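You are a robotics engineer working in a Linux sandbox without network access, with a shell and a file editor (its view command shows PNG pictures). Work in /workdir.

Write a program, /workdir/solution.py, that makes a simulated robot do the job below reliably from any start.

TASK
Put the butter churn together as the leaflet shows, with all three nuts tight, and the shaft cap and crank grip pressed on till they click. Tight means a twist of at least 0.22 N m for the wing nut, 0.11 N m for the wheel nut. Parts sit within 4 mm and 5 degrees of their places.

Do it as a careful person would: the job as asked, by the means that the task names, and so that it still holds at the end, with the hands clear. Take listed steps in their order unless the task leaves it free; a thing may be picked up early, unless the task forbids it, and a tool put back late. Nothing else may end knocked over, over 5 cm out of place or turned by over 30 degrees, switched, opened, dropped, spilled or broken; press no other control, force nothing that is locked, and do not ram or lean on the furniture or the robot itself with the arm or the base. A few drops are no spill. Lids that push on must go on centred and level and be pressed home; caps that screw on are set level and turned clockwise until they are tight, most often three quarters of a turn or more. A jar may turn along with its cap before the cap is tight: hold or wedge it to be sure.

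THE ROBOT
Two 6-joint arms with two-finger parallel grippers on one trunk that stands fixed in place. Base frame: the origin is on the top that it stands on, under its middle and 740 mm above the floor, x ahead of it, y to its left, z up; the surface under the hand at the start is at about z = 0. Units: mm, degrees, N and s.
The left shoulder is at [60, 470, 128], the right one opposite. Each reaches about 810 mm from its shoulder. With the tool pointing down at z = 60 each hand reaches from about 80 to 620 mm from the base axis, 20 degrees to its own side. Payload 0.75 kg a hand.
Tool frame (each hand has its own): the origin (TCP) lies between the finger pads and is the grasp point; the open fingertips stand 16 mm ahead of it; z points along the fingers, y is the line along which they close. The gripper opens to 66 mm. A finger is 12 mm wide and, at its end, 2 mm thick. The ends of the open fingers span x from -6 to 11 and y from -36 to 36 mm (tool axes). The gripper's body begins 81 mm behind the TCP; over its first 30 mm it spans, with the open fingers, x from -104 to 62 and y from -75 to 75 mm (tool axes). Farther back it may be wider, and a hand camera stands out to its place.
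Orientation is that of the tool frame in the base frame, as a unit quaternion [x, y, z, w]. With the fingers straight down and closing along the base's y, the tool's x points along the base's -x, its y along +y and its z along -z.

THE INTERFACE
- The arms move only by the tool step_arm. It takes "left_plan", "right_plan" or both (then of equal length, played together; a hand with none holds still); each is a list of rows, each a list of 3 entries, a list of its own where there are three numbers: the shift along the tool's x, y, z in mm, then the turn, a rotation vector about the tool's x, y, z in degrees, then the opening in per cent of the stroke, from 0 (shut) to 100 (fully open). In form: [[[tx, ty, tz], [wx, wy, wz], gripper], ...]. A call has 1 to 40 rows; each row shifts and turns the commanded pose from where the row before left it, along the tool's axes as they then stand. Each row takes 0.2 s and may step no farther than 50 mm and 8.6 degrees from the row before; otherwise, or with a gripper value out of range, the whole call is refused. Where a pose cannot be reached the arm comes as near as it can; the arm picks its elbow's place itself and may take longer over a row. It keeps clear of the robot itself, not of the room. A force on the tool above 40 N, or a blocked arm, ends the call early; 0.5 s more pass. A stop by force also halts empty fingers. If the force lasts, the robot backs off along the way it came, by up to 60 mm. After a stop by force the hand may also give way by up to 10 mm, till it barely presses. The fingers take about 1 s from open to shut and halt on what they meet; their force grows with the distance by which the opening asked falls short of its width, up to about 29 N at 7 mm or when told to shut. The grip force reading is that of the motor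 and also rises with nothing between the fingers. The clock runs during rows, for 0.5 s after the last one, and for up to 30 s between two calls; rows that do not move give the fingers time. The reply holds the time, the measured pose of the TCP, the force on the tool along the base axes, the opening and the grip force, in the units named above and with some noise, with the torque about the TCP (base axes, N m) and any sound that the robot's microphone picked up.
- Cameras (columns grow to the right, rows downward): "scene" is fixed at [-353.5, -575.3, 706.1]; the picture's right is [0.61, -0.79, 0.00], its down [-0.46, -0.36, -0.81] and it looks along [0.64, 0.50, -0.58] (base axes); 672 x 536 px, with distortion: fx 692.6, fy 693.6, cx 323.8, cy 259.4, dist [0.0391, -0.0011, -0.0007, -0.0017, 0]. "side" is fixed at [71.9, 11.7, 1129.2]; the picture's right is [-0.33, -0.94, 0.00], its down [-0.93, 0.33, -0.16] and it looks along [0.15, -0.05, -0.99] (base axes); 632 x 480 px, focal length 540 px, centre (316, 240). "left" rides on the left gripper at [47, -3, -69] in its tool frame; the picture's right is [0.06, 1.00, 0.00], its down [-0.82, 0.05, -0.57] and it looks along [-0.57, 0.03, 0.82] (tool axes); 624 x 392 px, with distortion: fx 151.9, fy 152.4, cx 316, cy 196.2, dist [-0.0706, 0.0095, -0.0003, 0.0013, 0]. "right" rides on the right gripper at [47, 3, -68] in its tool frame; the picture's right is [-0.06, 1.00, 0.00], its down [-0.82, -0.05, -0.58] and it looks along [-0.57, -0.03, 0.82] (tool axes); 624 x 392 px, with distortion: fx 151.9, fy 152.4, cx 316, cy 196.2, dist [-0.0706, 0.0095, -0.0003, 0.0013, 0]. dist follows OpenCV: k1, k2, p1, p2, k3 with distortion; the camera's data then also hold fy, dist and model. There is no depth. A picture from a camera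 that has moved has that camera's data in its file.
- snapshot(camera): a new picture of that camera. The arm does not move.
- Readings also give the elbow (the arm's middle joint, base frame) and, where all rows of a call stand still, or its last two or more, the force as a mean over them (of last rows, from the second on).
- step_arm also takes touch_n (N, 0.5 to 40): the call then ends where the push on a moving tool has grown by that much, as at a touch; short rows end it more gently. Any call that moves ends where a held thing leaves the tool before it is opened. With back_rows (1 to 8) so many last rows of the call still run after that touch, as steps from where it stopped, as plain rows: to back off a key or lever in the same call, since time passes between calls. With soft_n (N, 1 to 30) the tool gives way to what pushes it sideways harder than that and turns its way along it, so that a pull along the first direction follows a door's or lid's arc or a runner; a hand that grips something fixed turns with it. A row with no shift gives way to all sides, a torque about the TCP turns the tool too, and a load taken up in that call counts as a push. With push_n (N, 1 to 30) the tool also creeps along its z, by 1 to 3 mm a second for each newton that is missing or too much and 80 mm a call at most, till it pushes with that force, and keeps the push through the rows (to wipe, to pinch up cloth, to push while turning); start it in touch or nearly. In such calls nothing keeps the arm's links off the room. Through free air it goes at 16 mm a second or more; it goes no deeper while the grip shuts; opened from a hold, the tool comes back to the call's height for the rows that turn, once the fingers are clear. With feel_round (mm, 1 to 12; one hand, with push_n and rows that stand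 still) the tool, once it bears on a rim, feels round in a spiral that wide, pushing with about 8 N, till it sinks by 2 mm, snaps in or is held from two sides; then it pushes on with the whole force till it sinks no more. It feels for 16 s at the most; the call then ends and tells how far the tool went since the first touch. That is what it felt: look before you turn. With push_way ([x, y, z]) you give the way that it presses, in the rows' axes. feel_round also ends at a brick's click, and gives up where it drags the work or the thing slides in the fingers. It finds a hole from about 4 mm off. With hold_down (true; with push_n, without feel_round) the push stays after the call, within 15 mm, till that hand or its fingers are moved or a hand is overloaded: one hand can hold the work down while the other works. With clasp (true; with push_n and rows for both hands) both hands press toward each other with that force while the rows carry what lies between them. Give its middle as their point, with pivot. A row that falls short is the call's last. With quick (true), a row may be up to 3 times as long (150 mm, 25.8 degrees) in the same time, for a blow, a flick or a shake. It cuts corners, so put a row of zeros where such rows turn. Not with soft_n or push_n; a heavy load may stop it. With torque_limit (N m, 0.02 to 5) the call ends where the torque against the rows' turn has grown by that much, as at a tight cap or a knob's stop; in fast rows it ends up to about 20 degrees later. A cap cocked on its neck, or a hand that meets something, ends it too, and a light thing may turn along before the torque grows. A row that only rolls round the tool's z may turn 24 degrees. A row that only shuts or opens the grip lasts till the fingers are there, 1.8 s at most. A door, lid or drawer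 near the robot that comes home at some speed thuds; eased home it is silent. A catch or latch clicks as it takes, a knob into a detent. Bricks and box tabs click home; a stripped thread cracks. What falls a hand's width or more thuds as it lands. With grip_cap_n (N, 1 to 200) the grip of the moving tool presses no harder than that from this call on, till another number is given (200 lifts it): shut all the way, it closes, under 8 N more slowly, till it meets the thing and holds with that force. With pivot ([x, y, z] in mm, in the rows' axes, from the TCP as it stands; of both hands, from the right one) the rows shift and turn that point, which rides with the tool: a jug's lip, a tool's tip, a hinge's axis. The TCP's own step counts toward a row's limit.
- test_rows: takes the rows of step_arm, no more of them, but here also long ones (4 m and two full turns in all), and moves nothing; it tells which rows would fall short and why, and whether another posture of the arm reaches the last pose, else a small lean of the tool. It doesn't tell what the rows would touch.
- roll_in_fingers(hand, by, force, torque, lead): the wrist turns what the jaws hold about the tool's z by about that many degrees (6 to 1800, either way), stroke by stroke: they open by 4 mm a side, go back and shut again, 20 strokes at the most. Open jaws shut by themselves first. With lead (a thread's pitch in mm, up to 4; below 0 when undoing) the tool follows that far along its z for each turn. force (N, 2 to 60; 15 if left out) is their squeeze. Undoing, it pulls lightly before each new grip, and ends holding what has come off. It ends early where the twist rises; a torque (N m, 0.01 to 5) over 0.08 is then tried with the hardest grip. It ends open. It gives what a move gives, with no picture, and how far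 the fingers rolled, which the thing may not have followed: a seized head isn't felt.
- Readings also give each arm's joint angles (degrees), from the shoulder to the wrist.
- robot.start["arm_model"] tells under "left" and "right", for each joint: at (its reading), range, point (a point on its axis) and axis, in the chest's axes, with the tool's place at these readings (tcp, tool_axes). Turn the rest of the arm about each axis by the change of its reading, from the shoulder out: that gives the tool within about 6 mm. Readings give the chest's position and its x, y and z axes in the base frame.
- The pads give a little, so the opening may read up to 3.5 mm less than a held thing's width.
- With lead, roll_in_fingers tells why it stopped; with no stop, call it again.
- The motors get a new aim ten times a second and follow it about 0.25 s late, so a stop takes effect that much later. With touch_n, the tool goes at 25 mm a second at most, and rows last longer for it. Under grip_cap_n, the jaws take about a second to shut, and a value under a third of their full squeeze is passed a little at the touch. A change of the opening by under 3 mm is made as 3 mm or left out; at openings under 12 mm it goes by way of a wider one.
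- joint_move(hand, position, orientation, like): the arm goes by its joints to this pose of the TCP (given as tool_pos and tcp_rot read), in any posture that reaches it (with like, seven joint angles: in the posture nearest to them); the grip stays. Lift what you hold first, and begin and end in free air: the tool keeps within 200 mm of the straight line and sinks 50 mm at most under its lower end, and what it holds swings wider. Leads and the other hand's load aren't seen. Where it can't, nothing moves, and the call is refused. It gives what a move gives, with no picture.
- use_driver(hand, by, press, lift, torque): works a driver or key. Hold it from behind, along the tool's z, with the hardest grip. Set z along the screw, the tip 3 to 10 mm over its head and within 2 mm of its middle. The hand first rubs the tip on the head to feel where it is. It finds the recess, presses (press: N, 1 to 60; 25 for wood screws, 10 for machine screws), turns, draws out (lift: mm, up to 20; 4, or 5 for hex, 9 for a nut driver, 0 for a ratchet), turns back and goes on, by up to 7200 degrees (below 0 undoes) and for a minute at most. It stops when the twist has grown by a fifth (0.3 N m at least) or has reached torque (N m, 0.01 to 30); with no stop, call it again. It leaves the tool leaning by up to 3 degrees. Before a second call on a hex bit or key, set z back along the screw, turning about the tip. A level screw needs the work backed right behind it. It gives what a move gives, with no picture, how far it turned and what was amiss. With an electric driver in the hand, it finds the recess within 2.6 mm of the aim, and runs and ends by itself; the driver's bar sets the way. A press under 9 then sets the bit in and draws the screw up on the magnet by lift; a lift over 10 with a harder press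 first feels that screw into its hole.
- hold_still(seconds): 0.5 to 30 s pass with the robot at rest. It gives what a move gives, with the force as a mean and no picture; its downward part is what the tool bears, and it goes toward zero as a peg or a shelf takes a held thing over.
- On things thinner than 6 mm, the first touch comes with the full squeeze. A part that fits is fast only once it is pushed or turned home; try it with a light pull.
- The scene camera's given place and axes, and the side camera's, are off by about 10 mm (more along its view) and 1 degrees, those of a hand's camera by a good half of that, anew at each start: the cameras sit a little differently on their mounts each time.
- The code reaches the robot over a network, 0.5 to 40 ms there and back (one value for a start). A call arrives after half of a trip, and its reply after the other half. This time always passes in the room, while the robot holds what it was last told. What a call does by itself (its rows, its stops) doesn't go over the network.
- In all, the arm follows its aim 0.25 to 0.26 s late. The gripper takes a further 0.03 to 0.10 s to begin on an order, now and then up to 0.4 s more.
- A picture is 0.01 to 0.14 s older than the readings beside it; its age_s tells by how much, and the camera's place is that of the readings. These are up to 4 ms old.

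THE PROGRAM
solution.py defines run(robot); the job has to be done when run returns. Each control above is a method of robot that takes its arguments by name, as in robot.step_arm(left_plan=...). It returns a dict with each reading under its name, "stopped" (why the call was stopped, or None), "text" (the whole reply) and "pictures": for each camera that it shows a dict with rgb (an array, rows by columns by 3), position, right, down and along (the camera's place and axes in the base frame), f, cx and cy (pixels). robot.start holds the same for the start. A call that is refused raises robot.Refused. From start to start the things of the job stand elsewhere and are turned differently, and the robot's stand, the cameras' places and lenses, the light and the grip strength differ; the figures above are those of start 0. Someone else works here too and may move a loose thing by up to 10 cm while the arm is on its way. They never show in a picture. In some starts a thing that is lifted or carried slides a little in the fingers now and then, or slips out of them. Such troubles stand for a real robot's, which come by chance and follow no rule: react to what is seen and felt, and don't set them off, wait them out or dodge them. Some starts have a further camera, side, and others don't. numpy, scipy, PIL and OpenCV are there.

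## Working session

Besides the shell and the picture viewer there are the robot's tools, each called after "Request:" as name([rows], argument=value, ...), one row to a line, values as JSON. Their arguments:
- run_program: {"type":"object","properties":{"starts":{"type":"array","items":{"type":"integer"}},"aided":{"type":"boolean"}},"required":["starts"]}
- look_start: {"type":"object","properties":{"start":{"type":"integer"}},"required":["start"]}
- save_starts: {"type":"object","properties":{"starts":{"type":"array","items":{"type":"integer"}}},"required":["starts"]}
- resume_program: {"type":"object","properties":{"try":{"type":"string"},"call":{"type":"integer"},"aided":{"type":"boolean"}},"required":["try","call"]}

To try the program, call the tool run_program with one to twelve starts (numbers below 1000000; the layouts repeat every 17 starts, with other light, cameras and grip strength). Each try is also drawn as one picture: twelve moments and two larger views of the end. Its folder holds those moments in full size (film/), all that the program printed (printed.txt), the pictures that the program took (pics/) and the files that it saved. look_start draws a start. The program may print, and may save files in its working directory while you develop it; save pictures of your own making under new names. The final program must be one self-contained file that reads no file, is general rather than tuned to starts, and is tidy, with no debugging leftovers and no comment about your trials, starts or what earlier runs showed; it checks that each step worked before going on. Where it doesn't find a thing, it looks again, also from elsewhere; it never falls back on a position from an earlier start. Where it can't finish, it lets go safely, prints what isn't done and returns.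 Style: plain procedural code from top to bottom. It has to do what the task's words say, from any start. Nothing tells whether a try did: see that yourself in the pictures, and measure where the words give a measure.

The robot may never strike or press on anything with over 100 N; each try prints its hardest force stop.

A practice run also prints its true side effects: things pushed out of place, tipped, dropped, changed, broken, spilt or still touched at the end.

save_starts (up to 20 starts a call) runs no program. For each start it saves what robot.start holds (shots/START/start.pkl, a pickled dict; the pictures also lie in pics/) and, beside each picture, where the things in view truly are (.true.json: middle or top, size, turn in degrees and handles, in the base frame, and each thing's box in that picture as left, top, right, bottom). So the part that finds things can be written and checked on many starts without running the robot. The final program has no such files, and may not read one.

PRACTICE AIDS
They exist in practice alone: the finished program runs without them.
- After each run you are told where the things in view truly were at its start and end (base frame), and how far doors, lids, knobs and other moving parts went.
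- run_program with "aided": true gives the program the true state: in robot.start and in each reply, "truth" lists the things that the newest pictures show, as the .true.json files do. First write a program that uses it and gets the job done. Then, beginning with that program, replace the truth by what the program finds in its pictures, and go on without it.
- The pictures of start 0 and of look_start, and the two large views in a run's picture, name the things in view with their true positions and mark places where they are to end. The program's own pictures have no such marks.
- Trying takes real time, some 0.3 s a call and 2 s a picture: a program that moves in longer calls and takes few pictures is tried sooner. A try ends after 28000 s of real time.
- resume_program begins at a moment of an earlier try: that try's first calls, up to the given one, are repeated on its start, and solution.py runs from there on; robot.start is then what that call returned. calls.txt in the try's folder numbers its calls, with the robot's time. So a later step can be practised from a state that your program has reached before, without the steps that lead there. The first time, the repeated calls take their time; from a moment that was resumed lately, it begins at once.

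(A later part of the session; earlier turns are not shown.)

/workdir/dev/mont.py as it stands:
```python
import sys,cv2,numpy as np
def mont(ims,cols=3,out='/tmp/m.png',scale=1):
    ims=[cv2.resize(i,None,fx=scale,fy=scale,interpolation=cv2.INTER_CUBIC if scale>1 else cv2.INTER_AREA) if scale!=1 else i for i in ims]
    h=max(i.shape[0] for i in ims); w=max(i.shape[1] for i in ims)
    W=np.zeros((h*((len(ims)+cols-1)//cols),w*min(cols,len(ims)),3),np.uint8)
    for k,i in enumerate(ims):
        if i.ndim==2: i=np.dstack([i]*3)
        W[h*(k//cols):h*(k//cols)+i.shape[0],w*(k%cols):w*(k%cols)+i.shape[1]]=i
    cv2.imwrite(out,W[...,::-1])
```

```bash
cd /workdir; cat src/l_base.py src/m_steps.py; cat dev/log.py dev/m30.py dev/ed.py dev/n.sh
```

```text
# ---------------------------------------------------------------- making room, and drawing the base within reach

WORK_REACH = 465, 500, 515  # how far from a shoulder the hand can stand upright over the shaft, the axle and a stud
TRAIL = 110  # the base swings in behind the stud that it is drawn by, like a trailer of this length


def overreach(p, axes, arm):
    """By how much a base with this pose stands too far from an arm."""
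    axle = p + AXLE * np.sign(axes[0, 1]) * axes[:, 1]
    stud = p + STUD * np.sign(axes[:, 0] @ (p - arm.shoulder)) * axes[:, 0]
    return (norm((np.array([p, axle, stud]) - arm.shoulder)[:, :2]) - WORK_REACH).max()


def drawn(p, axes, arm, length):
    """The poses (place, axes, stud) through which the base goes while its nearer stud is drawn toward a shoulder."""
    side = np.sign(axes[:, 0] @ (arm.shoulder - p))
    stud, poses = p + side * STUD * axes[:, 0], []
    way = polar(1, bearing(arm.shoulder - stud))
    for _ in range(int(length / 10)):
        axes = rot_z(10 / TRAIL * np.cross(side * axes[:, 0], way)[2] / DEG) @ axes
        stud = stud + 10 * way
        poses.append((stud - side * STUD * axes[:, 0], axes, stud))
    return poses


def in_the_way(base, poses):
    """The things that the base, or the hand on its stud, would come too near on this way, and by how much."""
    others = [(part, footprint(part)) for part in world.parts if part.found and part is not base and part.name != "shaft"]
    others.append((None, np.vstack([TRUNK[TRUNK[:, 2] < 150], world.leaflet_balls[world.leaflet_balls[:, 2] < 60]]) * [1, 1, 0, 1]))
    near = []
    for part, balls in others:
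        gaps = np.array([(box_gap((balls[:, :3] - p) @ axes, (-95, -65, -99), (95, 65, 99)) - balls[:, 3]).min()
                         for p, axes, _ in [(base.p, base.axes, None)] + poses])
        lack = (np.minimum(gaps[0] - 1, 10 + 0.5 * np.arange(len(gaps))) - gaps).max()
        if part and part.name == "holder":
            lack = max([lack] + [60 - norm(stud - part.p) for _, _, stud in poses])
        if lack > 0:
            near.append((part, lack))
    return near


def shaft_pitch(p):
    """How far the hand that takes the shaft must lean to bring it over this place."""
    arm = nearest_arm(named("shaft").p)
    out = bearing(p - arm.shoulder)
    return next((pitch for pitch in range(0, 45, 5) if within_reach(arm, at_height(p, 280), facing(out, pitch), 594)), 200)


def plan_drawing(base):
    """The arm that is to work on the churn, the next pull (arm, length), the base's way, and the parts in that way."""
    plans = []
    for worker, helper in (world.arms, world.arms[::-1]):
        for first in (0, 30, 60, 90, 120):
            poses = drawn(base.p, base.axes, helper, first)
            p, axes = poses[-1][:2] if poses else (base.p, base.axes)
            if first or overreach(p, axes, worker) > 10:
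                onward = drawn(p, axes, worker, 400)
                poses += onward[:1 + sum(overreach(*pose[:2], worker) > 0 for pose in onward)]
            near = in_the_way(base, poses)
            cost = sum(1 + 0.5 * lack if part is None or part.name == "holder" else 1.5 if part.name == "jar" else 1 for part, lack in near)
            cost += len(poses) / 15 + 0.7 * (first > 0) + shaft_pitch(poses[-1][0] if poses else p) / 14
            cost -= 0.5 * (worker is world.worker)
            plans.append((cost, len(plans), worker, (helper, first) if first else (worker, 10 * len(poses)), poses,
                          [part for part, _ in near if part and part.name != "holder"]))
    note('plans', [(plan[2].name, round(plan[0], 1), plan[3][1], len(plan[4]), [part.name for part in plan[5]]) for plan in sorted(plans)[:4]])
    return min(plans)[2:]


def pull_base(arm, base, length):
    """Draws the base toward the arm's shoulder by its nearer stud."""
    stud = min((base.p + base.axes @ [side * STUD, 0, 85] for side in (1, -1)), key=lambda p: norm(p - arm.shoulder))
    out, balls = bearing(stud - arm.shoulder), things(but=base)
    poses = [(strain_of_pose(arm, stud - PAD * axes[:, 0], axes, 100, 30, balls, 5), pitch, turn, axes)
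             for pitch in range(0, 45, 10) for turn in range(-90, 91, 30) for axes in [facing(out + turn, pitch)]]
    poses = [(cost + 0.5 * pitch + 0.1 * abs(turn), turn, pitch, axes) for cost, pitch, turn, axes in poses if cost is not None]
    if not poses:
        raise Trouble("the base cannot be taken hold of")
    axes = min(poses)[3]
    grip = stud - PAD * axes[:, 0]
    make_way(arm)
    set_fingers(arm, 30)
    travel(arm, grip + 100 * UP, axes)
    if refit(base, [look(arm)], 2) < 0.25:
        raise Trouble("the base is not where it was")
    settle(arm, grip + 90 * UP, axes, 1.5, tries=2)
    move_to(arm, grip)
    set_fingers(arm, 0)
    start, poses = arm.p, drawn(base.p, base.axes, arm, length + 40)
    for _ in range(length // 15 + 4 if arm.opening > 2 else 0):
        left = length - norm((arm.p - start)[:2])
        if left < 5 or shift(arm, polar(-min(left, 25), out) + (start[2] - arm.p[2]) * UP, step=5):
            break
        note('pull', arm.p - start, arm.force)
    relax(arm)
    set_fingers(arm, 30)
    base.p, base.axes, _ = poses[np.clip(int(norm((arm.p - start)[:2]) / 10 - 0.5), 0, len(poses) - 1)]
    move_to(arm, arm.p + 95 * UP)
    views = look_round(arm, base.p + 30 * UP, 260, (60, 72), (0,))
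    expected = base.p, bearing(base.axes[:, 0])
    base.found = refit(base, views, 9) > 0.3
    note('pulled', base.found, base.p - expected[0], bearing(base.axes[:, 0]) - expected[1], seen('base'))


def place_base():
    """Draws the base to where one arm can work on it from above, clearing its way first."""
    base = named("base")
    for _ in range(16):
        examine(base)
        world.worker, (arm, length), poses, blocking = plan_drawing(base)
        if not poses:
            return
        way = [np.array([np.r_[p + axes @ [x, 0, 0], 85] for p, axes, _ in poses for x in (-45, 45)] + [np.r_[poses[-1][0], 135]])]
        while blocking:
            cleared = next((part for part in blocking if clear_away(part, way)), None)
            if cleared is None:
                break
            blocking = [part for part in blocking if part is not cleared]
        pull_base(arm, base, length if length < 110 else 80)
    raise Trouble("the base cannot be brought within reach")


def clear_round_churn():
    """Moves away the parts that no hand could get at once the churn stands."""
    base = named("base")
    stand_ins = [Record(**{**vars(named(name)), "p": base.p + z * UP, "axes": rot_z(lid_yaw()), "found": True})
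                 for name, z in (("jar", 10), ("lid", 125))]
    stand_ins.append(Record(**{**vars(named("wheel")), "p": stand_ins[1].p + stand_ins[1].axes @ [0, AXLE, 26]}))
    for part in sorted(world.parts, key=lambda part: -norm(part.p - base.p)):
        if part.name in GRIPS and part.name not in ("jar", "shaft") and norm(part.p - base.p) < 220:
            others = [other for other in world.parts if other.name in ("base", "holder") or other is part]
            everything, world.parts = world.parts, others + stand_ins
            cramped = not can_be_taken(part)
            world.parts = everything
            if cramped:
                note('cramped', part.name)
                clear_away(part, [np.array([np.r_[base.p, 140]])])


# ---------------------------------------------------------------- the steps of the leaflet

ORDER = ("jar", "shaft", "paddle", "paddle", "seal", "lid", "wing nut", "wing nut", "cork", "pinion", "cap", "spacer",
         "wheel", "wheel nut", "grip")
URGES = {"cap": 2, "grip": 2, "wheel": 3, "wing nut": 9, "wheel nut": 9}


def follow_shaft(views):
    """Brings the shaft's lean and turn up to date. The lid holds it upright; a paddle shows its turn best."""
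    shaft, lid, paddle = named("shaft"), named("lid"), named("paddle")
    if lid.fitted:
        shaft.p, yaw = at_height(lid.p, shaft.p[2]), bearing(shaft.axes[:, 0])
        _, axes, support = fit(views, world.shapes["shaft's top"], shaft.p, rot_z(yaw), [0.6, 0.6, 0, 0, 0, 40])
        turn = wrap(bearing(axes[:, 0]) - yaw, 90) * (support > 0.25)
        shaft.axes = rot_z(yaw + (turn if abs(turn) > 14 else 0.4 * turn))
    else:
        shaft.p, shaft.axes, support = fit(views, shaft.shape, shaft.p, shaft.axes,
                                           [0.7, 0.7, 0, 0.7, 0.7, 2 if paddle.fitted else 30], neighbours(shaft))
    note('shaft', shaft.p - named("base").p, shaft.axes[:, 2], bearing(shaft.axes[:, 0]), '%.2f' % support, seen('shaft'))


def look_at_churn(part):
    """Looks at the churn round a part's place and brings the poses of all fitted parts up to date; gives the views."""
    base, shaft, lid, pinion, wheel = (named(name) for name in ("base", "shaft", "lid", "pinion", "wheel"))
    arm = world.worker
    make_way(arm)
    if part.name == "jar":
        views = look_round(arm, base.p + 60 * UP, 200, (52, 65), (-45, 45))
    else:
        target = at_height((base.p + seat_of(part).p) / 2, 160 if lid.fitted else 130)
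        views = look_round(arm, target, 105 if lid.fitted else 120, (32, 45), (-70, 0, 70))
    host = lid if lid.fitted else base
    p, axes = host.p, host.axes
    support = refit(host, views, 3)
    if support < 0.3:
        support = refit(host, views, 10)
    note('churn', host.name, len(views), host.p - p, rot_vector(host.axes @ axes.T)[2], '%.2f' % support)
    if support < 0.25:
        host.p, host.axes = p, axes
        if not named("jar").fitted:
            place_base()
        raise Trouble("the churn is not where it was")
    for other in world.parts:
        if other.fitted and other is not host:
            other.p, other.axes = host.p + host.axes @ axes.T @ (other.p - p), host.axes @ axes.T @ other.axes
    if shaft.fitted and norm((pinion.p - base.p)[:2]) > 30:
        follow_shaft(views)
    if pinion.fitted and not wheel.fitted:
        _, pinion.axes, support = fit(views, pinion.shape, pinion.p, pinion.axes, [0.7, 0.7, 0, 0, 0, 14], neighbours(pinion))
        note('pinion', bearing(pinion.axes[:, 0]), '%.2f' % support, seen('pinion'))
    if wheel.fitted and norm((named("grip").p - base.p)[:2]) > 90:
        _, wheel.axes, support = fit(views, wheel.shape, wheel.p, wheel.axes, [0.7, 0.7, 0, 0, 0, 5], neighbours(wheel))
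        find_pin(wheel, views)
        note('wheel', bearing(wheel.axes[:, 0]), '%.2f' % support, seen('wheel'))
    return views


def is_seated(part):
    """Looks at a part that was let go on the churn; tells whether it sits in its place, and keeps its pose if not."""
    let_go_at, part.found = part.p[2], False
    views = look_at_churn(part)
    seat = seat_of(part)
    shape = world.shapes["wheel nut from afar"] if part.name == "wheel nut" else part.shape
    yaw, above = bearing(part.axes[:, 0]), max(let_go_at - seat.p[2], 6)
    turn = {"lid": 2, "wheel": 6, "paddle": 14, "pinion": 14, "shaft": 30, "wing nut": 45}.get(part.name, 0)
    others = neighbours(Record(p=seat.p, stands_for=part))
    home = fit(views, shape, seat.p, rot_z(yaw), [1.5, 1.5, 0.7, 1, 1, turn], others)
    high = fit(views, shape, seat.p + (above / 2 + 2) * UP, rot_z(yaw), [2, 2, above / 3, 4, 4, turn], others)
    part.p, part.axes, support = high if high[2] > home[2] + 0.04 else home
    off, tilt = part.p - seat.p, np.arccos(min(part.axes[2, 2], 1)) / DEG
    note('seated?', part.name, 'home', home[0] - seat.p, '%.2f' % home[2], 'high', high[0] - seat.p, '%.2f' % high[2], 'tilt %.1f' % tilt, seen(part.name))
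    part.found = support > 0.15
    if not part.found:
        raise Trouble("the %s is not on the churn" % part.name)
    seated = norm(off[:2]) < 3.5 and off[2] < 2.2 and tilt < 4
    if seated:
        part.p = at_height(part.p, seat.p[2])
    if seated and part.name != "shaft":
        part.axes = rot_z(bearing(part.axes[:, 0]))
    if seated and part.name == "paddle":
        shaft = named("shaft")
        shaft.axes = rot_z(wrap(bearing(part.axes[:, 0]) - bearing(shaft.axes[:, 0]), 90)) @ shaft.axes
    return seated


def tighten(nut, arm=None):
    arm, world.churn_seen = arm or reach_for_nut(nut), False
    tight = screw(arm, nut, 360 * (nut.p[2] - nut.floor + 3) / THREADS[nut.name][0])
    leave_nut(arm, nut)
    if not tight:
        raise Trouble("the %s does not become tight" % nut.name)


def screw_on(arm, nut, seat):
    """Screws a nut down that is held on its thread. The first wing nut stops short, so that it does not lever the lid up."""
    nut.p, nut.axes, nut.floor = at_height(nut.p, min(nut.p[2], seat.p[2] + 7)), rot_z(bearing(nut.axes[:, 0])), seat.p[2]
    arm = arm or reach_for_nut(nut)
    arm.held = None
    if nut.name == "wing nut" and nut.slot == 0:
        screw(arm, nut, 360 * max(nut.p[2] - nut.floor - 0.4, 0.5) / THREADS[nut.name][0])
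        leave_nut(arm, nut)
    else:
        tighten(nut, arm)


def is_started(part, seat):
    """Whether a part is on its stud, axle or shaft, or in its hole, already."""
    return part.found and upright(part) and norm((part.p - seat.p)[:2]) < 4 and seat.p[2] - 3 < part.p[2] < seat.mouth[2] + 1


def fit_part(part):
    """One try at a step of the leaflet. A part that is half way on is urged on a few times, and then taken off again."""
    if not world.churn_seen:
        look_at_churn(part)
    world.churn_seen = False
    seat, arm = seat_of(part), None
    if not is_started(part, seat):
        arm, part.urged, part.clicks = fetch(part, seat), 0, world.clicks
        put_on(arm, part, seat)
        if part.name not in NUTS:
            let_go(arm)
    elif part.urged < URGES.get(part.name, 1):
        part.urged += 1
    else:
        fetch(part, seat)
        raise Trouble("the %s has to be put on anew" % part.name)
    if part.name in NUTS:
        screw_on(arm, part, seat)
    elif part.name in ("cork", "cap", "grip"):
        part.p, part.axes = at_height(part.p, max(part.p[2], seat.p[2])), np.eye(3)
        if part.name == "cork" or world.clicks == part.clicks:
            press(part, 24 if arm else 36)
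    elif part.name == "wheel" and not arm:
        rock_wheel(part)
    if not is_seated(part):
        raise Trouble("the %s does not sit in its place" % part.name)
    if part.name in ("cap", "grip") and world.clicks == part.clicks:
        raise Trouble("the %s has not clicked" % part.name)
    part.fitted = world.churn_seen = True


def keep_trying(action, *arguments):
    """Does a step, and starts it again from where things are when something goes amiss."""
    for left in range(9, -1, -1):
        try:
            for arm in world.arms:
                if arm.held:
                    put_back(arm)
            return action(*arguments)
        except Trouble as trouble:
            note('TROUBLE', trouble)
            if not left:
                raise
            print("Trying again:", trouble)


def make_parts():
    world.shapes, world.worker, world.churn_seen = make_shapes(), None, False
    world.parts = [Record(name=name, slot=slot, shape=world.shapes[name], p=np.zeros(3), axes=np.eye(3), found=False,
                          fitted=False, looked_at=[], urged=0, clicks=0, in_holder=name == "shaft")
                   for name in list(COLOURS) + ["shaft"] for slot in range(max(ORDER.count(name), 1))]


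def prepare():
    place_base()
    clear_round_churn()
    named("base").fitted = True


def steps():
    """The job as a list of what is to be done: its name, the function and its arguments."""
    todo = [("finding the parts", survey), ("placing the base", prepare)]
    for n, name in enumerate(ORDER):
        part = named(name, ORDER[:n].count(name))
        todo.append(("the " + name, fit_part, part))
        if name == "wing nut" and part.slot == 1:
            todo.append(("tightening the first wing nut", tighten, named(name)))
    return todo
import pickle,time as _time,zlib,base64,traceback
LOG=[]; CALLS=[0]; SNAPS=[0]; T0=_time.time()
np.set_printoptions(precision=2,suppress=True,linewidth=200)
class Spy:
    def __init__(s,r): s.r=r; s.start=r.start; s.Refused=r.Refused
    def __getattr__(s,n):
        f=getattr(s.r,n)
        def g(**k):
            CALLS[0]+=1; SNAPS[0]+=n=='snapshot'; return f(**k)
        return g
def keep(tag,**k):
    k['tag']=tag; k['call']=CALLS[0]; k['reply']={a:b for a,b in world.reply.items() if a!='pictures'}; LOG.append(k)
def packview(v):
    d={a:(b.name if a=='arm' else b) for a,b in vars(v).items() if a in('arm','q','matrix','dist','opening')}
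    d['snap']=getattr(v,'snap',None); d['errors']=v.arm.errors.copy(); return d
def keepview(tag,v,**k): keep(tag,view=packview(v),errors=v.arm.errors.copy(),**k)
def dump(): pickle.dump(dict(log=LOG,snaps=SNAPS[0],arms=[{k:v for k,v in vars(a).items() if k!='held'} for a in world.arms]),open('log.pkl','wb'))
def checkpoint(tag):
    shapes=[(p,p.shape) for p in world.parts]
    for p in world.parts: p.shape=None
    d={k:v for k,v in vars(world).items() if k not in('robot','shapes','views')}; d['reply']={a:b for a,b in world.reply.items() if a!='pictures'}
    pickle.dump((CALLS[0],d),open('cp_%s.pkl'%tag,'wb'))
    for p,s in shapes: p.shape=s
    note('[cp %s call %d clock %.0f real %.0f]'%(tag,CALLS[0],world.reply['clock'],_time.time()-T0))
def restore(robot):
    CALLS[0],d=pickle.loads(zlib.decompress(base64.b64decode(STATE))); vars(world).update(d); world.robot=Spy(robot)
    world.shapes=make_shapes(); world.views=[]
    for p in world.parts: p.shape=world.shapes[p.name]
NAMES={'churn base':'base','churn jar':'jar','churn shaft':'shaft','churn paddle':'paddle','seal ring':'seal','churn lid':'lid','small pinion':'pinion','spacer bush':'spacer','crank wheel':'wheel','cork stopper':'cork','wing nut':'wing nut','shaft cap':'cap','wheel nut':'wheel nut','crank grip':'grip'}
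def truth(name=None):
    out=[]
    for c in ('side',):
        try: out+=[t for t in world.robot.snapshot(camera=c).get('truth') or [] if t not in out]
        except Exception: pass
    return [(NAMES.get(t['name']),t['centre'],t['yaw'],t['tilt'],t['foot_top_z']) for t in out if name is None or NAMES.get(t['name'])==name]
def truth_parts():
    world.shapes=make_shapes(); world.parts=[]
    for t in world.robot.start['truth']:
        if t['name'] not in NAMES: continue
        n=NAMES[t['name']]; c=np.array(t['centre'],float); A=rot_z(t['yaw']); p=at_height(c,4 if n=='shaft' else 0)
        if n=='wing nut': A=A@rot_x(90); p=c-A@[0,0,10]
        if n=='grip': A=A@rot_z(180)@rot_y(86); p=c-A@[0,0,24]
        if n=='lid': p=p-A@[0,3.5,0]
        world.parts.append(Record(name=n,found=True,p=p,axes=A,shape=world.shapes[n]))
        if n=='shaft': world.parts.append(Record(name='holder',found=True,p=at_height(p,0),axes=np.eye(3),shape=world.shapes['holder']))
    x0=[p for p in world.parts if p.name=='shaft'][0].p[0]+110
    world.leaflet_balls=np.vstack([rod((x0+0.5*z+10,-220,z),(x0+0.5*z+10,280,z),20) for z in range(0,301,25)])
def P(name,k=0): return [p for p in world.parts if p.name==name][k]
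def dev_calibrate():
    L,R=world.arms; rng=np.random.default_rng(0); V=[]
    park=lambda a:travel(a,at_height(a.shoulder+polar(250,0),260),facing(0))
    for a in world.arms: reset_aim(a)
    park(R)
    for a in world.arms:
        s=1 if a is L else -1
        for k in range(16):
            for _ in range(200):
                az=-s*rng.uniform(-5,75); p=at_height(a.shoulder+polar(rng.uniform(260,520),az),rng.uniform(130,260))
                ax=rot_z(az)@rot_x(rng.uniform(-20,20)*(k%3==0))@rot_z(-az)@facing(az*.5+rng.uniform(-90,90),rng.uniform(-15,15)*(k%2))
                if within_reach(a,p,ax) and clearance(a,joints_for(a,p,ax),obstacles(a))>35: break
            travel(a,p,ax); v=look(a); find_table(v); V.append(v); keepview('cal',v,aim=a.aim)
        park(a)
    print(calibrate(V,((16,1),(10,2),(4,4))),L.errors,R.errors)

_look=look
TRUTH={}
def look(arm):
    r=world.robot.snapshot(camera=arm.name); v=make_view(arm,r["pictures"][arm.name]); v.snap=SNAPS[0]
    new={}
    for t in r.get('truth') or []: new.setdefault(NAMES.get(t['name']),[]).append(t)
    for k,ts in new.items(): TRUTH[k]=(SNAPS[0],ts)
    return v
def seen(name):
    if name not in TRUTH: return '<no truth>'
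    n,ts=TRUTH[name]; out=[]; b=TRUTH.get('base',(0,[None]))[1][0]
    for t in ts:
        c=np.array(t['centre'],float); rel=b and name!='base' and t['foot_top_z'][0]>8
        if rel: c=(c-b['centre'])@rot_z(b['yaw'])
        out.append('%s(%.0f,%.0f) z%s y%s t%s'%('rel' if rel else 'at',c[0],c[1],t['foot_top_z'][0],t['yaw'],t['tilt']))
    return '<%s%s>'%('; '.join(out),'' if n==SNAPS[0] else ' old%d'%(SNAPS[0]-n))
_find_parts=find_parts
def find_parts(views,wanted):
    for v in views: keepview('find',v)
    return _find_parts(views,wanted)
_fit=fit
def fit(views,shape,p,axes,spread,others=(),pivot=None,basis=np.eye(3),search=True):
    r=_fit(views,shape,p,axes,spread,others,pivot,basis,search)
    LOG.append(dict(tag='fit',call=CALLS[0],name=[k for k,s in world.shapes.items() if s is shape][0],views=[packview(v) for v in views],p0=p,axes0=axes,spread=spread,pivot=pivot,basis=basis,others=[(o.name,o.p,o.axes) for o in others],out=r))
    if VERBOSE: print('   fit#%d %s n%d'%(sum(e['tag']=='fit' for e in LOG)-1,LOG[-1]['name'],len(views)),r[0],'d',r[0]-p,rot_vector(r[1]@axes.T),'s %.2f'%r[2])
    return r
VERBOSE=False
NOTES=open('notes.txt','w')
def note(*a): print('%d|%d'%(CALLS[0],SNAPS[0]),*[round(float(x),2) if isinstance(x,(float,np.floating)) else x for x in a],file=NOTES,flush=True)
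def M(arm): return np.array(world.reply[arm.name+'_moment'])
def heard(): return [l for l in world.reply['text'].split('\n') if any(w in l.lower() for w in('sound','hear','click','crack','microph'))]
_restore=restore
def restore(robot):
    _restore(robot)
    for p in world.parts:
        for k,v in dict(urged=0,clicks=0).items(): vars(p).setdefault(k,v)
_take_readings=take_readings
def take_readings(reply):
    _take_readings(reply)
    for l in reply['text'].split('\n'):
        if l.startswith('heard'): note('HEARD',l)
STOP=globals().get('STOP',99)
def run(robot):
    first=0
    if STATE: restore(robot); first=world.step
    else: set_up(Spy(robot)); make_parts()
    try:
        for k,(name,*job) in list(enumerate(steps()))[first:STOP]:
            world.step=k
            if k>first: checkpoint('s%d'%k)
            note('=====',k,name,'clock %.0f cpu %.0f'%(world.reply['clock'],_time.process_time()))
            if k==0: job[0](); note([(p.name,p.p,p.found) for p in world.parts])
            else: keep_trying(*job)
        world.step=k+1; checkpoint('s%d'%(k+1))
        for arm in world.arms: park(arm)
        print('DONE clock %.0f cpu %.0f real %.0f'%(world.reply['clock'],_time.process_time(),_time.time()-T0))
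    except Exception as e:
        note(traceback.format_exc()); print('FAILED',k,name,repr(e)[:200])
    finally: dump()
def sub(f,a,b):
    f='/workdir/src/'+f+'.py'; s=open(f).read(); assert s.count(a)==1,(f,s.count(a),a); open(f,'w').write(s.replace(a,b))
def setdef(f,name,text):
    "replace a top-level def"
    import re
    f='/workdir/src/'+f+'.py'; s=open(f).read()
    m=re.search(r'^def %s\(.*?(?=^\S|\Z)'%name,s,re.S|re.M) ; assert m,(f,name)
    m2=re.compile(r'^def %s\(.*?\n(?=\n\n\S|\n*\Z)'%name,re.S|re.M).search(s); assert m2
    open(f,'w').write(s[:m2.start()]+(text.strip('\n')+'\n' if text else '')+(s[m2.end():] if text else s[m2.end():].lstrip('\n')))
#!/bin/bash
# n.sh run from-regex count [exclude]
awk "/$2/,0" /workdir/runs/$1/notes.txt | grep "^[0-9]*|" | grep -v "travelled\|guess\|pull \|stroke\|afresh\|plain, fine${4:+\\|$4}" | cut -c1-${W:-175} | head -$3
```

```bash
cd /workdir; cat dev/m41.py; ls runs | tail -15; cat runs/041*/notes.txt | cut -c1-200 | head -60
```

```text
def run(robot):
    set_up(Spy(robot)); make_parts(); world.leaflet_balls=np.array([[2000.,0,0,1]])
    L,R=world.arms; out=[]
    for a in world.arms: reset_aim(a)
    park(R)
    arm=L
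    for r,z,yaw,pitch in ((330,190,20,0),(380,200,-40,0),(420,200,60,0),(470,195,0,0),(520,190,-60,0),(400,40,30,0),(540,40,0,0),(330,45,0,-25)):
        p=at_height(arm.shoulder+polar(r,-62),z+(120 if z<100 else 0)*0+ (0 if z>100 else 130)); axes=facing(-62+yaw,pitch)
        if not within_reach(arm,p,axes,599): continue
        for var in (0,1,2):
            travel(arm,p+[10,15,25],axes)
            goal=joints_for(arm,p,axes)
            nat=joints_for(arm,p+(10,16,16)[var]*UP,axes)-goal
            retreat=np.where(SWINGING,0,nat); swing=np.where(SWINGING,0.9,0)
            if var: retreat=np.where(SWINGING,0,np.sign(nat)*np.maximum(abs(nat),2*SLACK+(0,0.5,1.0)[var])); swing=np.where(SWINGING,(0,1.0,1.5)[var],0)
            lead=-sag(goal)-SLACK*np.sign(retreat+swing); rec=[]
            for k in range(6):
                aim=goal+lead
                if var==0: drive(arm,[aim+retreat+swing,aim+retreat+swing,aim+retreat,aim+retreat/2,aim],6)
                else: drive(arm,[aim+retreat+swing,aim+retreat+swing,aim+(nat+retreat)/2*~SWINGING,aim+nat/2*~SWINGING,aim],6)
                rec.append((aim.copy(),arm.q.copy(),arm.p-p))
                lead=lead+0.8*(goal-arm.q)
            p0=arm.p.copy(); des=[]
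            for k in range(6):
                shift(arm,-5*UP); des.append((arm.aim.copy(),arm.q.copy(),arm.p-p0+5*(k+1)*UP))
            out.append(dict(r=r,z=z,var=var,goal=goal,nat=nat,rec=rec,des=des))
    pickle.dump(out,open('o.pkl','wb'))
038_start36
039_start18
040_start34
040_start35
040_start36
040_start37
040_start38
040_start39
040_start40
040_start41
040_start42
040_start43
041_start35
041_start40
041_start43
3|0 travelled right [ 0.27  0.08  0.02 -0.   -0.22  0.05]
4|0 travelled left [ 0.23 -0.11  0.33 -0.07 -0.13 -0.08]
17|0 travelled left [ 0.26 -0.17  0.74  0.11 -0.34  0.45]
30|0 travelled left [-0.37  0.28 -0.63  0.02  0.51 -0.28]
43|0 travelled left [-0.    0.17  0.21  0.06 -0.02  0.34]
56|0 travelled left [-0.08 -0.1   0.81 -0.05 -0.37  0.1 ]
69|0 travelled left [-0.37 -0.16  0.49  0.04  0.14 -0.03]
82|0 travelled left [-0.08  0.09 -0.04 -0.08  0.27  0.09]
95|0 travelled left [-0.2   0.47 -0.36  0.02  0.15  0.2 ]
108|0 travelled left [-0.23  0.16  0.3  -0.08 -0.14 -0.06]
121|0 travelled left [ 0.09  0.22 -0.19 -0.26 -0.04  0.48]
134|0 travelled left [-0.35  0.32  0.3   0.03 -0.2   0.08]
147|0 travelled left [ 0.09  0.33  0.11 -0.17 -0.13  0.49]
160|0 travelled left [-0.32 -0.28  0.67 -0.12 -0.39  0.16]
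173|0 travelled left [-0.14 -0.06  0.61  0.01 -0.2   0.48]
186|0 travelled left [ 0.01 -0.09  0.   -0.12 -0.14  0.24]
199|0 travelled left [-0.06  0.2   0.41  0.08 -0.69  0.46]
212|0 travelled left [ 0.11  0.04  0.37 -0.08 -0.33  0.28]
225|0 travelled left [-0.31  0.29  0.22 -0.08 -0.26  0.11]
238|0 travelled left [-0.19  0.08 -0.23 -0.21  0.04  0.27]
251|0 travelled left [-0.23  0.14 -0.18 -0.06  0.14  0.17]
264|0 travelled left [-0.34 -1.34  3.89  0.04 -2.39 -0.22]
277|0 travelled left [-0.2   0.25  0.26  0.34 -0.37 -0.  ]
290|0 travelled left [-0.33  0.27 -0.28  0.38 -0.11  0.24]
303|0 travelled left [-0.48  0.01  0.14  0.39 -0.2  -0.01]
3|0 travelled right [ 0.25  0.14 -0.39 -0.12  0.25  0.12]
4|0 travelled left [ 0.07  0.17  0.1  -0.05 -0.02  0.17]
17|0 travelled left [-0.29 -0.12  0.13 -0.07  0.08 -0.09]
30|0 travelled left [-0.14  0.72 -0.84 -0.1   0.62 -0.05]
43|0 travelled left [-0.34  0.22 -0.22 -0.04  0.22 -0.25]
56|0 travelled left [-0.12 -0.26  0.7  -0.05 -0.1   0.06]
69|0 travelled left [-0.52  0.45 -0.19  0.17  0.12 -0.02]
82|0 travelled left [-0.3   0.16 -0.1  -0.1   0.    0.33]
95|0 travelled left [-0.02  0.7  -0.67 -0.02  0.39  0.04]
108|0 travelled left [-0.35  0.41 -0.17  0.08  0.11 -0.17]
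121|0 travelled left [ 0.01  0.4  -0.57 -0.2   0.05  0.25]
134|0 travelled left [-0.04 -0.07  0.73 -0.1  -0.71  0.21]
147|0 travelled left [ 0.04  0.51  0.29 -0.21 -0.65  0.28]
160|0 travelled left [-0.25  0.07  0.23 -0.24 -0.3   0.2 ]
173|0 travelled left [-0.03 -0.34  0.52 -0.24 -0.52  0.17]
186|0 travelled left [ 0.07 -0.34  1.4  -0.12 -1.06  0.3 ]
199|0 travelled left [ 0.02  0.03  0.76 -0.25 -0.87  0.56]
212|0 travelled left [ 0.14  0.06  1.5  -0.4  -1.46  0.71]
225|0 travelled left [-0.4   0.47 -0.02 -0.16 -0.44  0.02]
238|0 travelled left [-0.09 -0.89  1.65 -0.09 -1.07  0.14]
251|0 travelled left [-0.28 -0.79  1.89 -0.21 -1.21 -0.07]
264|0 travelled left [ 0.11 -1.53  4.41  0.03 -2.47  0.54]
277|0 travelled left [-0.23 -0.07  0.41  0.18 -0.31  0.21]
290|0 travelled left [ 0.    0.72  0.25  0.33 -0.79  0.45]
303|0 travelled left [ 0.11  0.37  0.67 -0.01 -1.08  0.68]
3|0 travelled right [-0.34  0.   -0.02  0.12  0.02 -0.45]
4|0 travelled left [-0.01  0.29 -0.01 -0.16 -0.26 -0.31]
17|0 travelled left [ 0.06 -0.29  0.6  -0.14 -0.13  0.16]
30|0 travelled left [ 0.14 -0.11  0.37 -0.14 -0.08  0.35]
43|0 travelled left [ 0.21  0.02  0.09 -0.26  0.08  0.07]
56|0 travelled left [ 0.11  0.11  0.29 -0.03 -0.17  0.45]
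69|0 travelled left [-0.48 -0.02  0.52 -0.17 -0.18 -0.39]
82|0 travelled left [-0.1   0.02  0.19 -0.23  0.07  0.06]
95|0 travelled left [-0.06  0.06  0.49 -0.02 -0.14  0.11]
108|0 travelled left [ 0.22  0.31  0.43 -0.11 -0.27  0.16]
```

```bash
cd /workdir; cat dev/off.py dev/sf.py dev/undef.py; cat dev/t50.py dev/t51.py
```

```text
"offline loader: exec the src files into this namespace"
import glob,pickle,sys,time,json
sys.path.insert(0,'/workdir/dev')
from mont import mont
for _f in sorted(glob.glob('/workdir/src/[a-y]_*.py')): exec(compile(open(_f).read(),_f,'exec'))
np.set_printoptions(precision=2,suppress=True,linewidth=200)
def start(s): return pickle.load(open(f'/workdir/shots/{s}/start.pkl','rb'))
def boot(s): set_up(Record(start=start(s)))
def armof(h): return world.arms[HANDS.index(h)]
def load(path):
    d=pickle.load(open(f'/workdir/runs/{path}/log.pkl','rb')); set_up(Record(start=d['start']))
    for e in d['log']:
        if 'view' in e:
            v=Record(**e['view']); v.arm=armof(v.arm); v.arm.errors=e['errors']; place_camera(v); e['v']=v
    return d
def virt(v,c,half=30,n=300,up=UP):
    "virtual pinhole view looking at c; +-half mm at c"
    d=np.array(c,float)-v.eye; d/=norm(d)
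    if abs(d@up)>0.97: up=-v.frame[:,1]*-1
    r=np.cross(d,up); r/=norm(r); dn=np.cross(d,r)
    g=np.linspace(-half,half,n); P=c+g[None,:,None]*r+g[:,None,None]*dn
    uv=project(v,P).astype('f4'); im=cv2.remap(v.rgb,uv,None,cv2.INTER_CUBIC)
    def to(X):
        X=np.array(X,float)-v.eye; t=norm(np.array(c)-v.eye)/(X@d)
        return np.stack([(X@r*t+half)/(2*half)*(n-1),(X@dn*t+half)/(2*half)*(n-1)],-1)
    return im,to
def gam(im,g=0.75): return (255*(im/255.)**g).astype('u1')
def overlay(v,items,c,half,n=300,g=0.75):
    im,to=virt(v,c,half,n); im=gam(im,g).copy()
    for shape,p,axes in items:
        P,W=seen_edges(v,shape,p,axes)
        for u in to(P@axes.T+p):
            if 0<=u[0]<n-1 and 0<=u[1]<n-1: im[int(u[1]+.5),int(u[0]+.5)]=(0,255,255); im[int(u[1]+.5)-1,int(u[0]+.5)]=(0,0,255)
    return im
NAMES={'churn base':'base','churn jar':'jar','churn shaft':'shaft','churn paddle':'paddle','seal ring':'seal','churn lid':'lid','small pinion':'pinion','spacer bush':'spacer','crank wheel':'wheel','cork stopper':'cork','wing nut':'wing nut','shaft cap':'cap','wheel nut':'wheel nut','crank grip':'grip'}

import cv2 as _cv
def loadrun(prefix):
    f=sorted(glob.glob(f'/workdir/runs/{prefix}*/log.pkl'))[0]; d=pickle.load(open(f,'rb')); d['dir']=f[:-8]
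    world.arms=[Record(**a) for a in d['arms']]; world.shapes=make_shapes()
    d['pics']=sorted(glob.glob(d['dir']+'/pics/*.png'),key=lambda n:int(n.split('/')[-1].split('_')[0]))[-d['snaps']:]
    d['fits']=[e for e in d['log'] if e['tag']=='fit']
    return d
def unpack(d,v):
    v=Record(**v); v.arm=armof(v.arm); place_camera(v,v.errors); f=d['pics'][v.snap-1]; assert v.arm.name in f,f
    v.rgb=_cv.imread(f)[...,::-1].copy(); return v
def showfit(d,k,half=None,n=330,maxv=4,at=None):
    e=d['fits'][k]; s=world.shapes[e['name']]; p,A,sc=e['out']; c=p+A@np.array(at if at is not None else [0,0,(s.height-10)/2],float)
    if at is None and len(s.edges): c=p+A@((s.edges[:,:3].max(0)+s.edges[:,:3].min(0))/2)
    out=[]
    for v in e['views'][:maxv]:
        im=overlay(unpack(d,v),[(s,p,A)],c,half or 1.3*max(s.radius,np.ptp(s.edges[:,2])/2),n); _cv.putText(im,'%d %s %.2f'%(k,e['name'],sc),(3,12),0,.45,(255,255,0)); out.append(im)
    return out
def runviews(prefix,tags=None):
    d=loadrun(prefix); out=[]
    for e in d['log']:
        if 'view' in e and (tags is None or e['tag'] in tags):
            v=unpack(d,e['view']); v.tag=e['tag']; out.append(v)
    return d,out

QUIET=[False]
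def note(*a):
    if not QUIET[0]: print('  ',*a)
def seen(n): return ''
def cp(prefix,tag):
    "load a checkpoint into world"
    f=glob.glob(f'/workdir/runs/{prefix}*/cp_{tag}.pkl')[0]; n,d=pickle.load(open(f,'rb')); vars(world).update(d); world.shapes=make_shapes()
    for p in world.parts: p.shape=world.shapes[p.name]
"sf.py run name [call_from call_to] [maxv] : show fits"
exec(open('/workdir/dev/off.py').read())
import sys
d=loadrun(sys.argv[1]); name=sys.argv[2]; a=int(sys.argv[3]) if len(sys.argv)>3 else 0; b=int(sys.argv[4]) if len(sys.argv)>4 else 9999
maxv=int(sys.argv[5]) if len(sys.argv)>5 else 1
half=float(sys.argv[6]) if len(sys.argv)>6 else None
ims=[]
for k,e in enumerate(d['fits']):
    if e['name']==name and a<=e['call']<=b and max(e['spread'][3:])<=10:
        print(k,e['call'],len(e['views']),e['p0'],'->',e['out'][0],e['out'][1][:,2],'%.2f'%e['out'][2])
        ims+=showfit(d,k,half,maxv=maxv)
mont(ims[:12],4)
import ast,sys,builtins,symtable
src=open(sys.argv[1]).read(); top=symtable.symtable(src,'s','exec')
defined={s.get_name() for s in top.get_symbols() if s.is_assigned() or s.is_imported() or s.is_namespace()}|set(dir(builtins))
used=set()
def walk(t):
    for s in t.get_symbols():
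        if s.is_referenced() and (s.is_global() or t is top):
            used.add(s.get_name())
            if s.get_name() not in defined: print('undefined',s.get_name(),'in',t.get_name())
    for c in t.get_children(): walk(c)
walk(top)
if len(sys.argv)>2: print('unused',sorted(defined-used-set(dir(builtins))))
exec(open('/workdir/dev/off.py').read())
cp('040_start42','s2')
jar=named('jar'); seat=seat_of(jar); print(seat.p, [ (a.name,a.p) for a in world.arms])
for p in world.parts: print(p.name,p.p,end='; ')
plans=[plan_fitting(a,jar,seat) for a in world.arms]; print([p and p[0] for p in plans])
_,arm,g=plans[1]; print(g.p,g.pitch)
L=world.arms[0]; L.q=joints_for(L,at_height(L.shoulder+polar(250,0),260),facing(0)); L.p,L.axes=true_pose(L,L.q)
arm.q=joints_for(arm,g.p+30*UP,g.axes); arm.p,arm.axes=true_pose(arm,arm.q); arm.held=jar; jar.in_hand,jar.in_hand_axes=g.in_hand,g.in_hand_axes; arm.grip=0; jar.grasp=g
t=best_turn(arm,jar,g,seat,things(but=jar)); P,A=holding_pose(jar,seat.mouth+20*UP,t[2]); goal=joints_for(arm,P,A); print(P,goal,arm.q)
balls,load=obstacles(arm),load_balls(arm)
for z in (150,200,250,280,310):
    d=raised(arm,goal,z); print(z,[(np.round(true_pose(arm,q)[0]),round(clearance(arm,q,balls,load=load))) for q in d])
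exec(open('/workdir/dev/off.py').read())
d=loadrun('040_start36'); e=[e for e in d['fits'] if e['call']==364][-1]; q=e['views'][0]['q']
cp('040_start36','s6')
named('seal').p=np.array([17.28,198.89,0])
L,R=world.arms; print(world.worker.name,q); L.q=q; L.p,L.axes=true_pose(L,q); L.grip=27.6
R.q=joints_for(R,at_height(R.shoulder+polar(250,0),260),facing(0)); R.p,R.axes=true_pose(R,R.q)
balls=obstacles(L); goal=joints_for(L,at_height(L.shoulder+polar(250,0),260),facing(0))
print(L.p,clearance(L,q,balls),goal,clearance(L,goal,balls))
for z in (100,150,200,260,330):
    print(z,[(np.round(k),round(clearance(L,k,balls))) for k in raised(L,q,z)[-1:]])
import time; t=time.time()
for _ in range(100): clearance(L,q,balls)
print(len(balls),(time.time()-t)*10,'ms')
print(route(L,q,goal) is not None)
for p in world.parts: print(p.name,p.p,end='; ')
print()
for a in np.linspace(0,1,9):
    k=raised(L,q,260)[-1]*(1-a)+goal*a; print(np.round(true_pose(L,k)[0]),round(clearance(L,k,balls)),end='; ')
print(world.leaflet_balls[:,:3].min(0),world.leaflet_balls[:,:3].max(0))
print([(a.name,a.p,a.q) for a in world.arms])
```

```bash
cd /workdir; cat runs/03[6-9]*/notes.txt runs/040*/notes.txt | grep "seated?" | sed 's/^[0-9]*|[0-9]* seated? //' | cut -c1-150 | sort | awk '{print}' | head -120
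```

```text
cap home [ 2.53  0.48 -0.38] 0.60 high [ 2.87  0.51 -0.29] 0.62 tilt 0.4 <rel(0,0) z168.0 y31.0 t0>
cork home [-0.54 -0.26 -1.36] 0.57 high [-0.57 -0.02 -1.5 ] 0.57 tilt 0.5 <rel(-0,-33) z127.0 y21.0 t0>
grip home [0.75 0.94 0.37] 0.69 high [0.55 0.59 1.04] 0.72 tilt 0.4 <rel(-27,47) z164.0 y130.0 t0>
jar home [ 0.52 -1.41 -0.14] 0.55 high [ 0.3  -1.05  1.69] 0.50 tilt 0.3 <rel(-1,1) z10.0 y55.0 t0>
jar home [ 1.06 -0.52 -0.09] 0.42 high [ 1.02 -0.75  2.  ] 0.39 tilt 0.3 <rel(0,1) z10.0 y-108.0 t0>
jar home [ 1.19 -0.93 -0.45] 0.50 high [ 0.89 -0.91  1.28] 0.48 tilt 0.1 <rel(-0,-1) z10.0 y62.0 t0>
jar home [ 1.62 -0.13 -0.27] 0.48 high [ 1.23 -0.07  1.26] 0.43 tilt 0.1 <rel(1,1) z10.0 y8.0 t0>
jar home [ 2.05  0.3  -0.04] 0.41 high [1.6  0.25 2.01] 0.39 tilt 0.3 <rel(-1,0) z10.0 y-109.0 t0>
jar home [-0.24 -0.89  0.31] 0.45 high [-0.41 -0.42  1.97] 0.44 tilt 0.3 <rel(1,-0) z10.0 y54.0 t0>
jar home [-0.51 -0.11 -0.18] 0.42 high [-0.64 -0.17  1.04] 0.42 tilt 0.2 <rel(0,0) z10.0 y155.0 t0>
jar home [-0.51 -1.39 -0.32] 0.56 high [-0.5  -1.42 -0.1 ] 0.56 tilt 0.1 <rel(2,-0) z10.0 y38.0 t0>
jar home [-0.76  0.1   0.21] 0.50 high [-0.81  0.06  1.11] 0.49 tilt 0.2 <rel(-1,-1) z10.0 y-76.0 t0>
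jar home [-0.8  -1.26 -0.43] 0.50 high [-0.72 -1.25  0.63] 0.49 tilt 0.1 <rel(1,-1) z10.0 y-33.0 t0>
lid home [ 0.02  1.03 -0.11] 0.16 high [ 2.24 -0.64  3.  ] 0.23 tilt 2.1 <rel(1,13) z125.0 y-103.0 t0>
lid home [ 0.06 -0.55 -0.18] 0.68 high [-0.01 -0.52 -0.12] 0.68 tilt 0.2 <rel(-0,3) z125.0 y-90.0 t0>
lid home [ 0.17 -1.24 -0.07] 0.07 high [-0.12 -1.17  8.53] 0.11 tilt 3.1 <rel(-1,25) z121.0 y-86.0 t5>
lid home [ 0.25 -0.71  0.36] 0.63 high [ 0.25 -0.72  0.38] 0.63 tilt 0.1 <rel(1,3) z125.0 y-72.0 t0>
lid home [ 2.39 -0.88  0.34] 0.14 high [ 3.01 -0.13 17.92] 0.28 tilt 6.6 <rel(-4,13) z128.0 y-88.0 t7>
lid home [ 2.66 -0.7   0.33] 0.17 high [ 2.12  0.15 11.48] 0.24 tilt 5.4 <rel(-1,14) z128.0 y-87.0 t3>
lid home [ 3.14 -1.27  1.12] 0.22 high [ 2.15 -0.43  3.43] 0.25 tilt 1.0 <rel(1,13) z125.0 y-103.0 t0>
lid home [-0.43 -0.43 -0.11] 0.56 high [-0.43 -0.43 -0.11] 0.56 tilt 0.3 <rel(-0,-3) z125.0 y-40.0 t0>
paddle home [ 0.57 -0.07  0.23] 0.55 high [ 0.59 -0.1   0.26] 0.55 tilt 0.3 <rel(2,1) z47.0 y-17.0 t0; at(378,546) z0.0 y-142.0 t0>
paddle home [-0.06  0.21  0.37] 0.57 high [-0.1   0.16  0.51] 0.57 tilt 0.1 <rel(-1,0) z77.0 y-57.0 t0; rel(-1,1) z47.0 y123.0 t0>
paddle home [-0.13  1.87  1.23] 0.57 high [-0.16  1.8   1.52] 0.58 tilt 0.3 <rel(1,-2) z77.0 y-54.0 t0; rel(1,-2) z47.0 y125.0 t0>
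paddle home [-0.16  0.4   0.81] 0.56 high [-0.16  0.39  0.85] 0.56 tilt 0.2 <rel(1,1) z47.0 y-15.0 t0; rel(-0,1) z77.0 y165.0 t0>
paddle home [-0.25  0.25  0.79] 0.55 high [-0.41  0.2   0.93] 0.55 tilt 0.3 <rel(0,0) z77.0 y163.0 t0; rel(-1,1) z47.0 y163.0 t0>
paddle home [-0.49  0.24  0.12] 0.59 high [-0.54  0.25  0.24] 0.59 tilt 0.5 <at(91,231) z0.0 y51.0 t0; rel(-1,1) z47.0 y123.0 t0>
paddle home [-0.54  1.6   1.18] 0.61 high [-0.57  1.54  1.48] 0.62 tilt 0.5 <at(91,231) z0.0 y51.0 t0; rel(1,-2) z47.0 y125.0 t0>
paddle home [-0.65 -0.2   0.76] 0.60 high [-0.65 -0.23  0.83] 0.60 tilt 0.5 <at(385,270) z0.0 y-170.0 t0; rel(-1,1) z47.0 y164.0 t0>
paddle home [-0.67 -0.23  0.88] 0.63 high [-0.71 -0.22  0.99] 0.63 tilt 0.4 <rel(1,1) z47.0 y-15.0 t0; at(120,182) z0.0 y112.0 t0>
paddle home [-0.76 -0.66 -0.19] 0.59 high [-0.72 -0.72 -0.23] 0.59 tilt 0.7 <rel(1,-1) z47.0 y-129.0 t0; at(499,448) z0.0 y19.0 t0>
paddle home [-0.77 -0.64  0.11] 0.03 high [ 0.46 -1.14 42.86] 0.12 tilt 1.6 <at(301,447) z0.0 y84.0 t0; rel(19,-15) z98.0 y-135.0 t42>
paddle home [-1.06 -0.19  0.  ] 0.58 high [-1.19 -0.36  0.01] 0.58 tilt 0.8 <rel(1,-1) z47.0 y-129.0 t0; rel(1,-1) z77.0 y-40.0 t0>
paddle home [0.19 0.61 0.32] 0.61 high [0.16 0.61 0.35] 0.61 tilt 0.3 <rel(1,1) z47.0 y-46.0 t0; rel(1,1) z77.0 y134.0 t0>
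paddle home [0.43 0.43 0.17] 0.52 high [0.43 0.45 0.18] 0.52 tilt 0.2 <rel(2,1) z47.0 y-17.0 t0; rel(1,1) z77.0 y73.0 t0>
paddle home [0.67 0.23 0.31] 0.67 high [0.68 0.24 0.35] 0.67 tilt 0.2 <rel(1,1) z47.0 y-46.0 t0; at(120,182) z0.0 y112.0 t0>
pinion home [ 3.25 -1.02 -0.21] 0.36 high [ 3.24 -1.09 -0.17] 0.36 tilt 0.2 <rel(-1,1) z151.0 y68.0 t0>
seal home [-0.09  0.1   0.11] 0.87 high [-0.1   0.11  0.15] 0.87 tilt 0.3 <rel(-0,1) z111.0 y-78.0 t0>
seal home [-0.19 -1.37  0.71] 0.78 high [-0.2  -1.37  0.74] 0.78 tilt 0.3 <rel(1,0) z111.0 y-146.0 t0>
seal home [-0.34 -0.48  0.2 ] 0.86 high [-0.35 -0.48  0.22] 0.86 tilt 0.2 <rel(2,-2) z111.0 y88.0 t0>
seal home [-0.42 -0.34  0.28] 0.91 high [-0.43 -0.34  0.29] 0.91 tilt 0.1 <rel(2,-1) z111.0 y-64.0 t0>
seal home [-0.46 -0.54  0.09] 0.87 high [-0.46 -0.54  0.11] 0.87 tilt 0.2 <rel(-1,2) z111.0 y-86.0 t0>
shaft home [ 0.   -0.25  0.53] 0.40 high [ 0.03 -0.41  3.2 ] 0.37 tilt 0.2 <rel(-1,0) z17.0 y-55.0 t0>
shaft home [ 0.05 -0.2   0.29] 0.24 high [0.22 0.38 1.85] 0.24 tilt 0.4 <rel(24,-25) z30.0 y-101.0 t24>
shaft home [ 0.33 -1.03  0.86] 0.41 high [ 0.32 -0.97  5.25] 0.37 tilt 0.2 <rel(1,1) z17.0 y-105.0 t0>
shaft home [-0.4  -0.31  0.66] 0.43 high [-0.46 -0.2   1.74] 0.43 tilt 0.2 <rel(-1,1) z17.0 y-106.0 t0>
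shaft home [-0.42  0.69  0.35] 0.31 high [0.72 1.31 3.85] 0.31 tilt 0.5 <rel(0,1) z17.0 y-133.0 t0>
shaft home [-0.97 -1.66  0.21] 0.29 high [-0.58 -1.1   4.66] 0.25 tilt 0.2 <rel(2,1) z17.0 y-107.0 t0>
shaft home [-1.29 -0.59  0.14] 0.34 high [-1.2  -0.64  6.84] 0.36 tilt 1.2 <rel(1,-1) z17.0 y-55.0 t0>
shaft home [0.21 2.04 0.28] -0.00 high [-0.97  1.36  3.28] -0.01 tilt 0.8 <rel(3,4) z13.0 y-129.0 t41>
shaft home [0.5  0.34 0.01] 0.41 high [0.81 0.6  3.  ] 0.38 tilt 0.4 <rel(1,-1) z17.0 y-122.0 t0>
spacer home [ 1.14 -0.84 -0.25] 0.69 high [ 1.4  -0.75 -0.11] 0.69 tilt 0.4 <rel(0,51) z139.0 y95.0 t0>
wheel home [-0.59 -0.45  0.11] 0.25 high [-0.22 -0.69  0.86] 0.27 tilt 0.6 <rel(0,51) z151.0 y92.0 t0>
wheel nut home [0.81 0.68 0.23] 0.48 high [0.29 1.06 0.62] 0.49 tilt 0.7 <rel(1,51) z172.0 y-103.0 t0>
wing nut home [ 0.94 -0.82  0.96] 0.50 high [ 0.51 -0.27  1.21] 0.50 tilt 0.7 <at(97,69) z0.0 y-164.0 t90; rel(71,0) z140.0 y-46.0 t0>
wing nut home [-0.04  0.23 -0.27] 0.42 high [-1.21  0.43  1.24] 0.52 tilt 2.6 <rel(72,0) z140.0 y-166.0 t0; rel(-72,1) z139.0 y-157.0 t0>
wing nut home [-0.6  -0.06  0.25] 0.54 high [-2.07 -0.03  2.04] 0.53 tilt 0.6 <rel(72,0) z140.0 y-165.0 t0; at(503,-363) z0.0 y-71.0 t90>
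```

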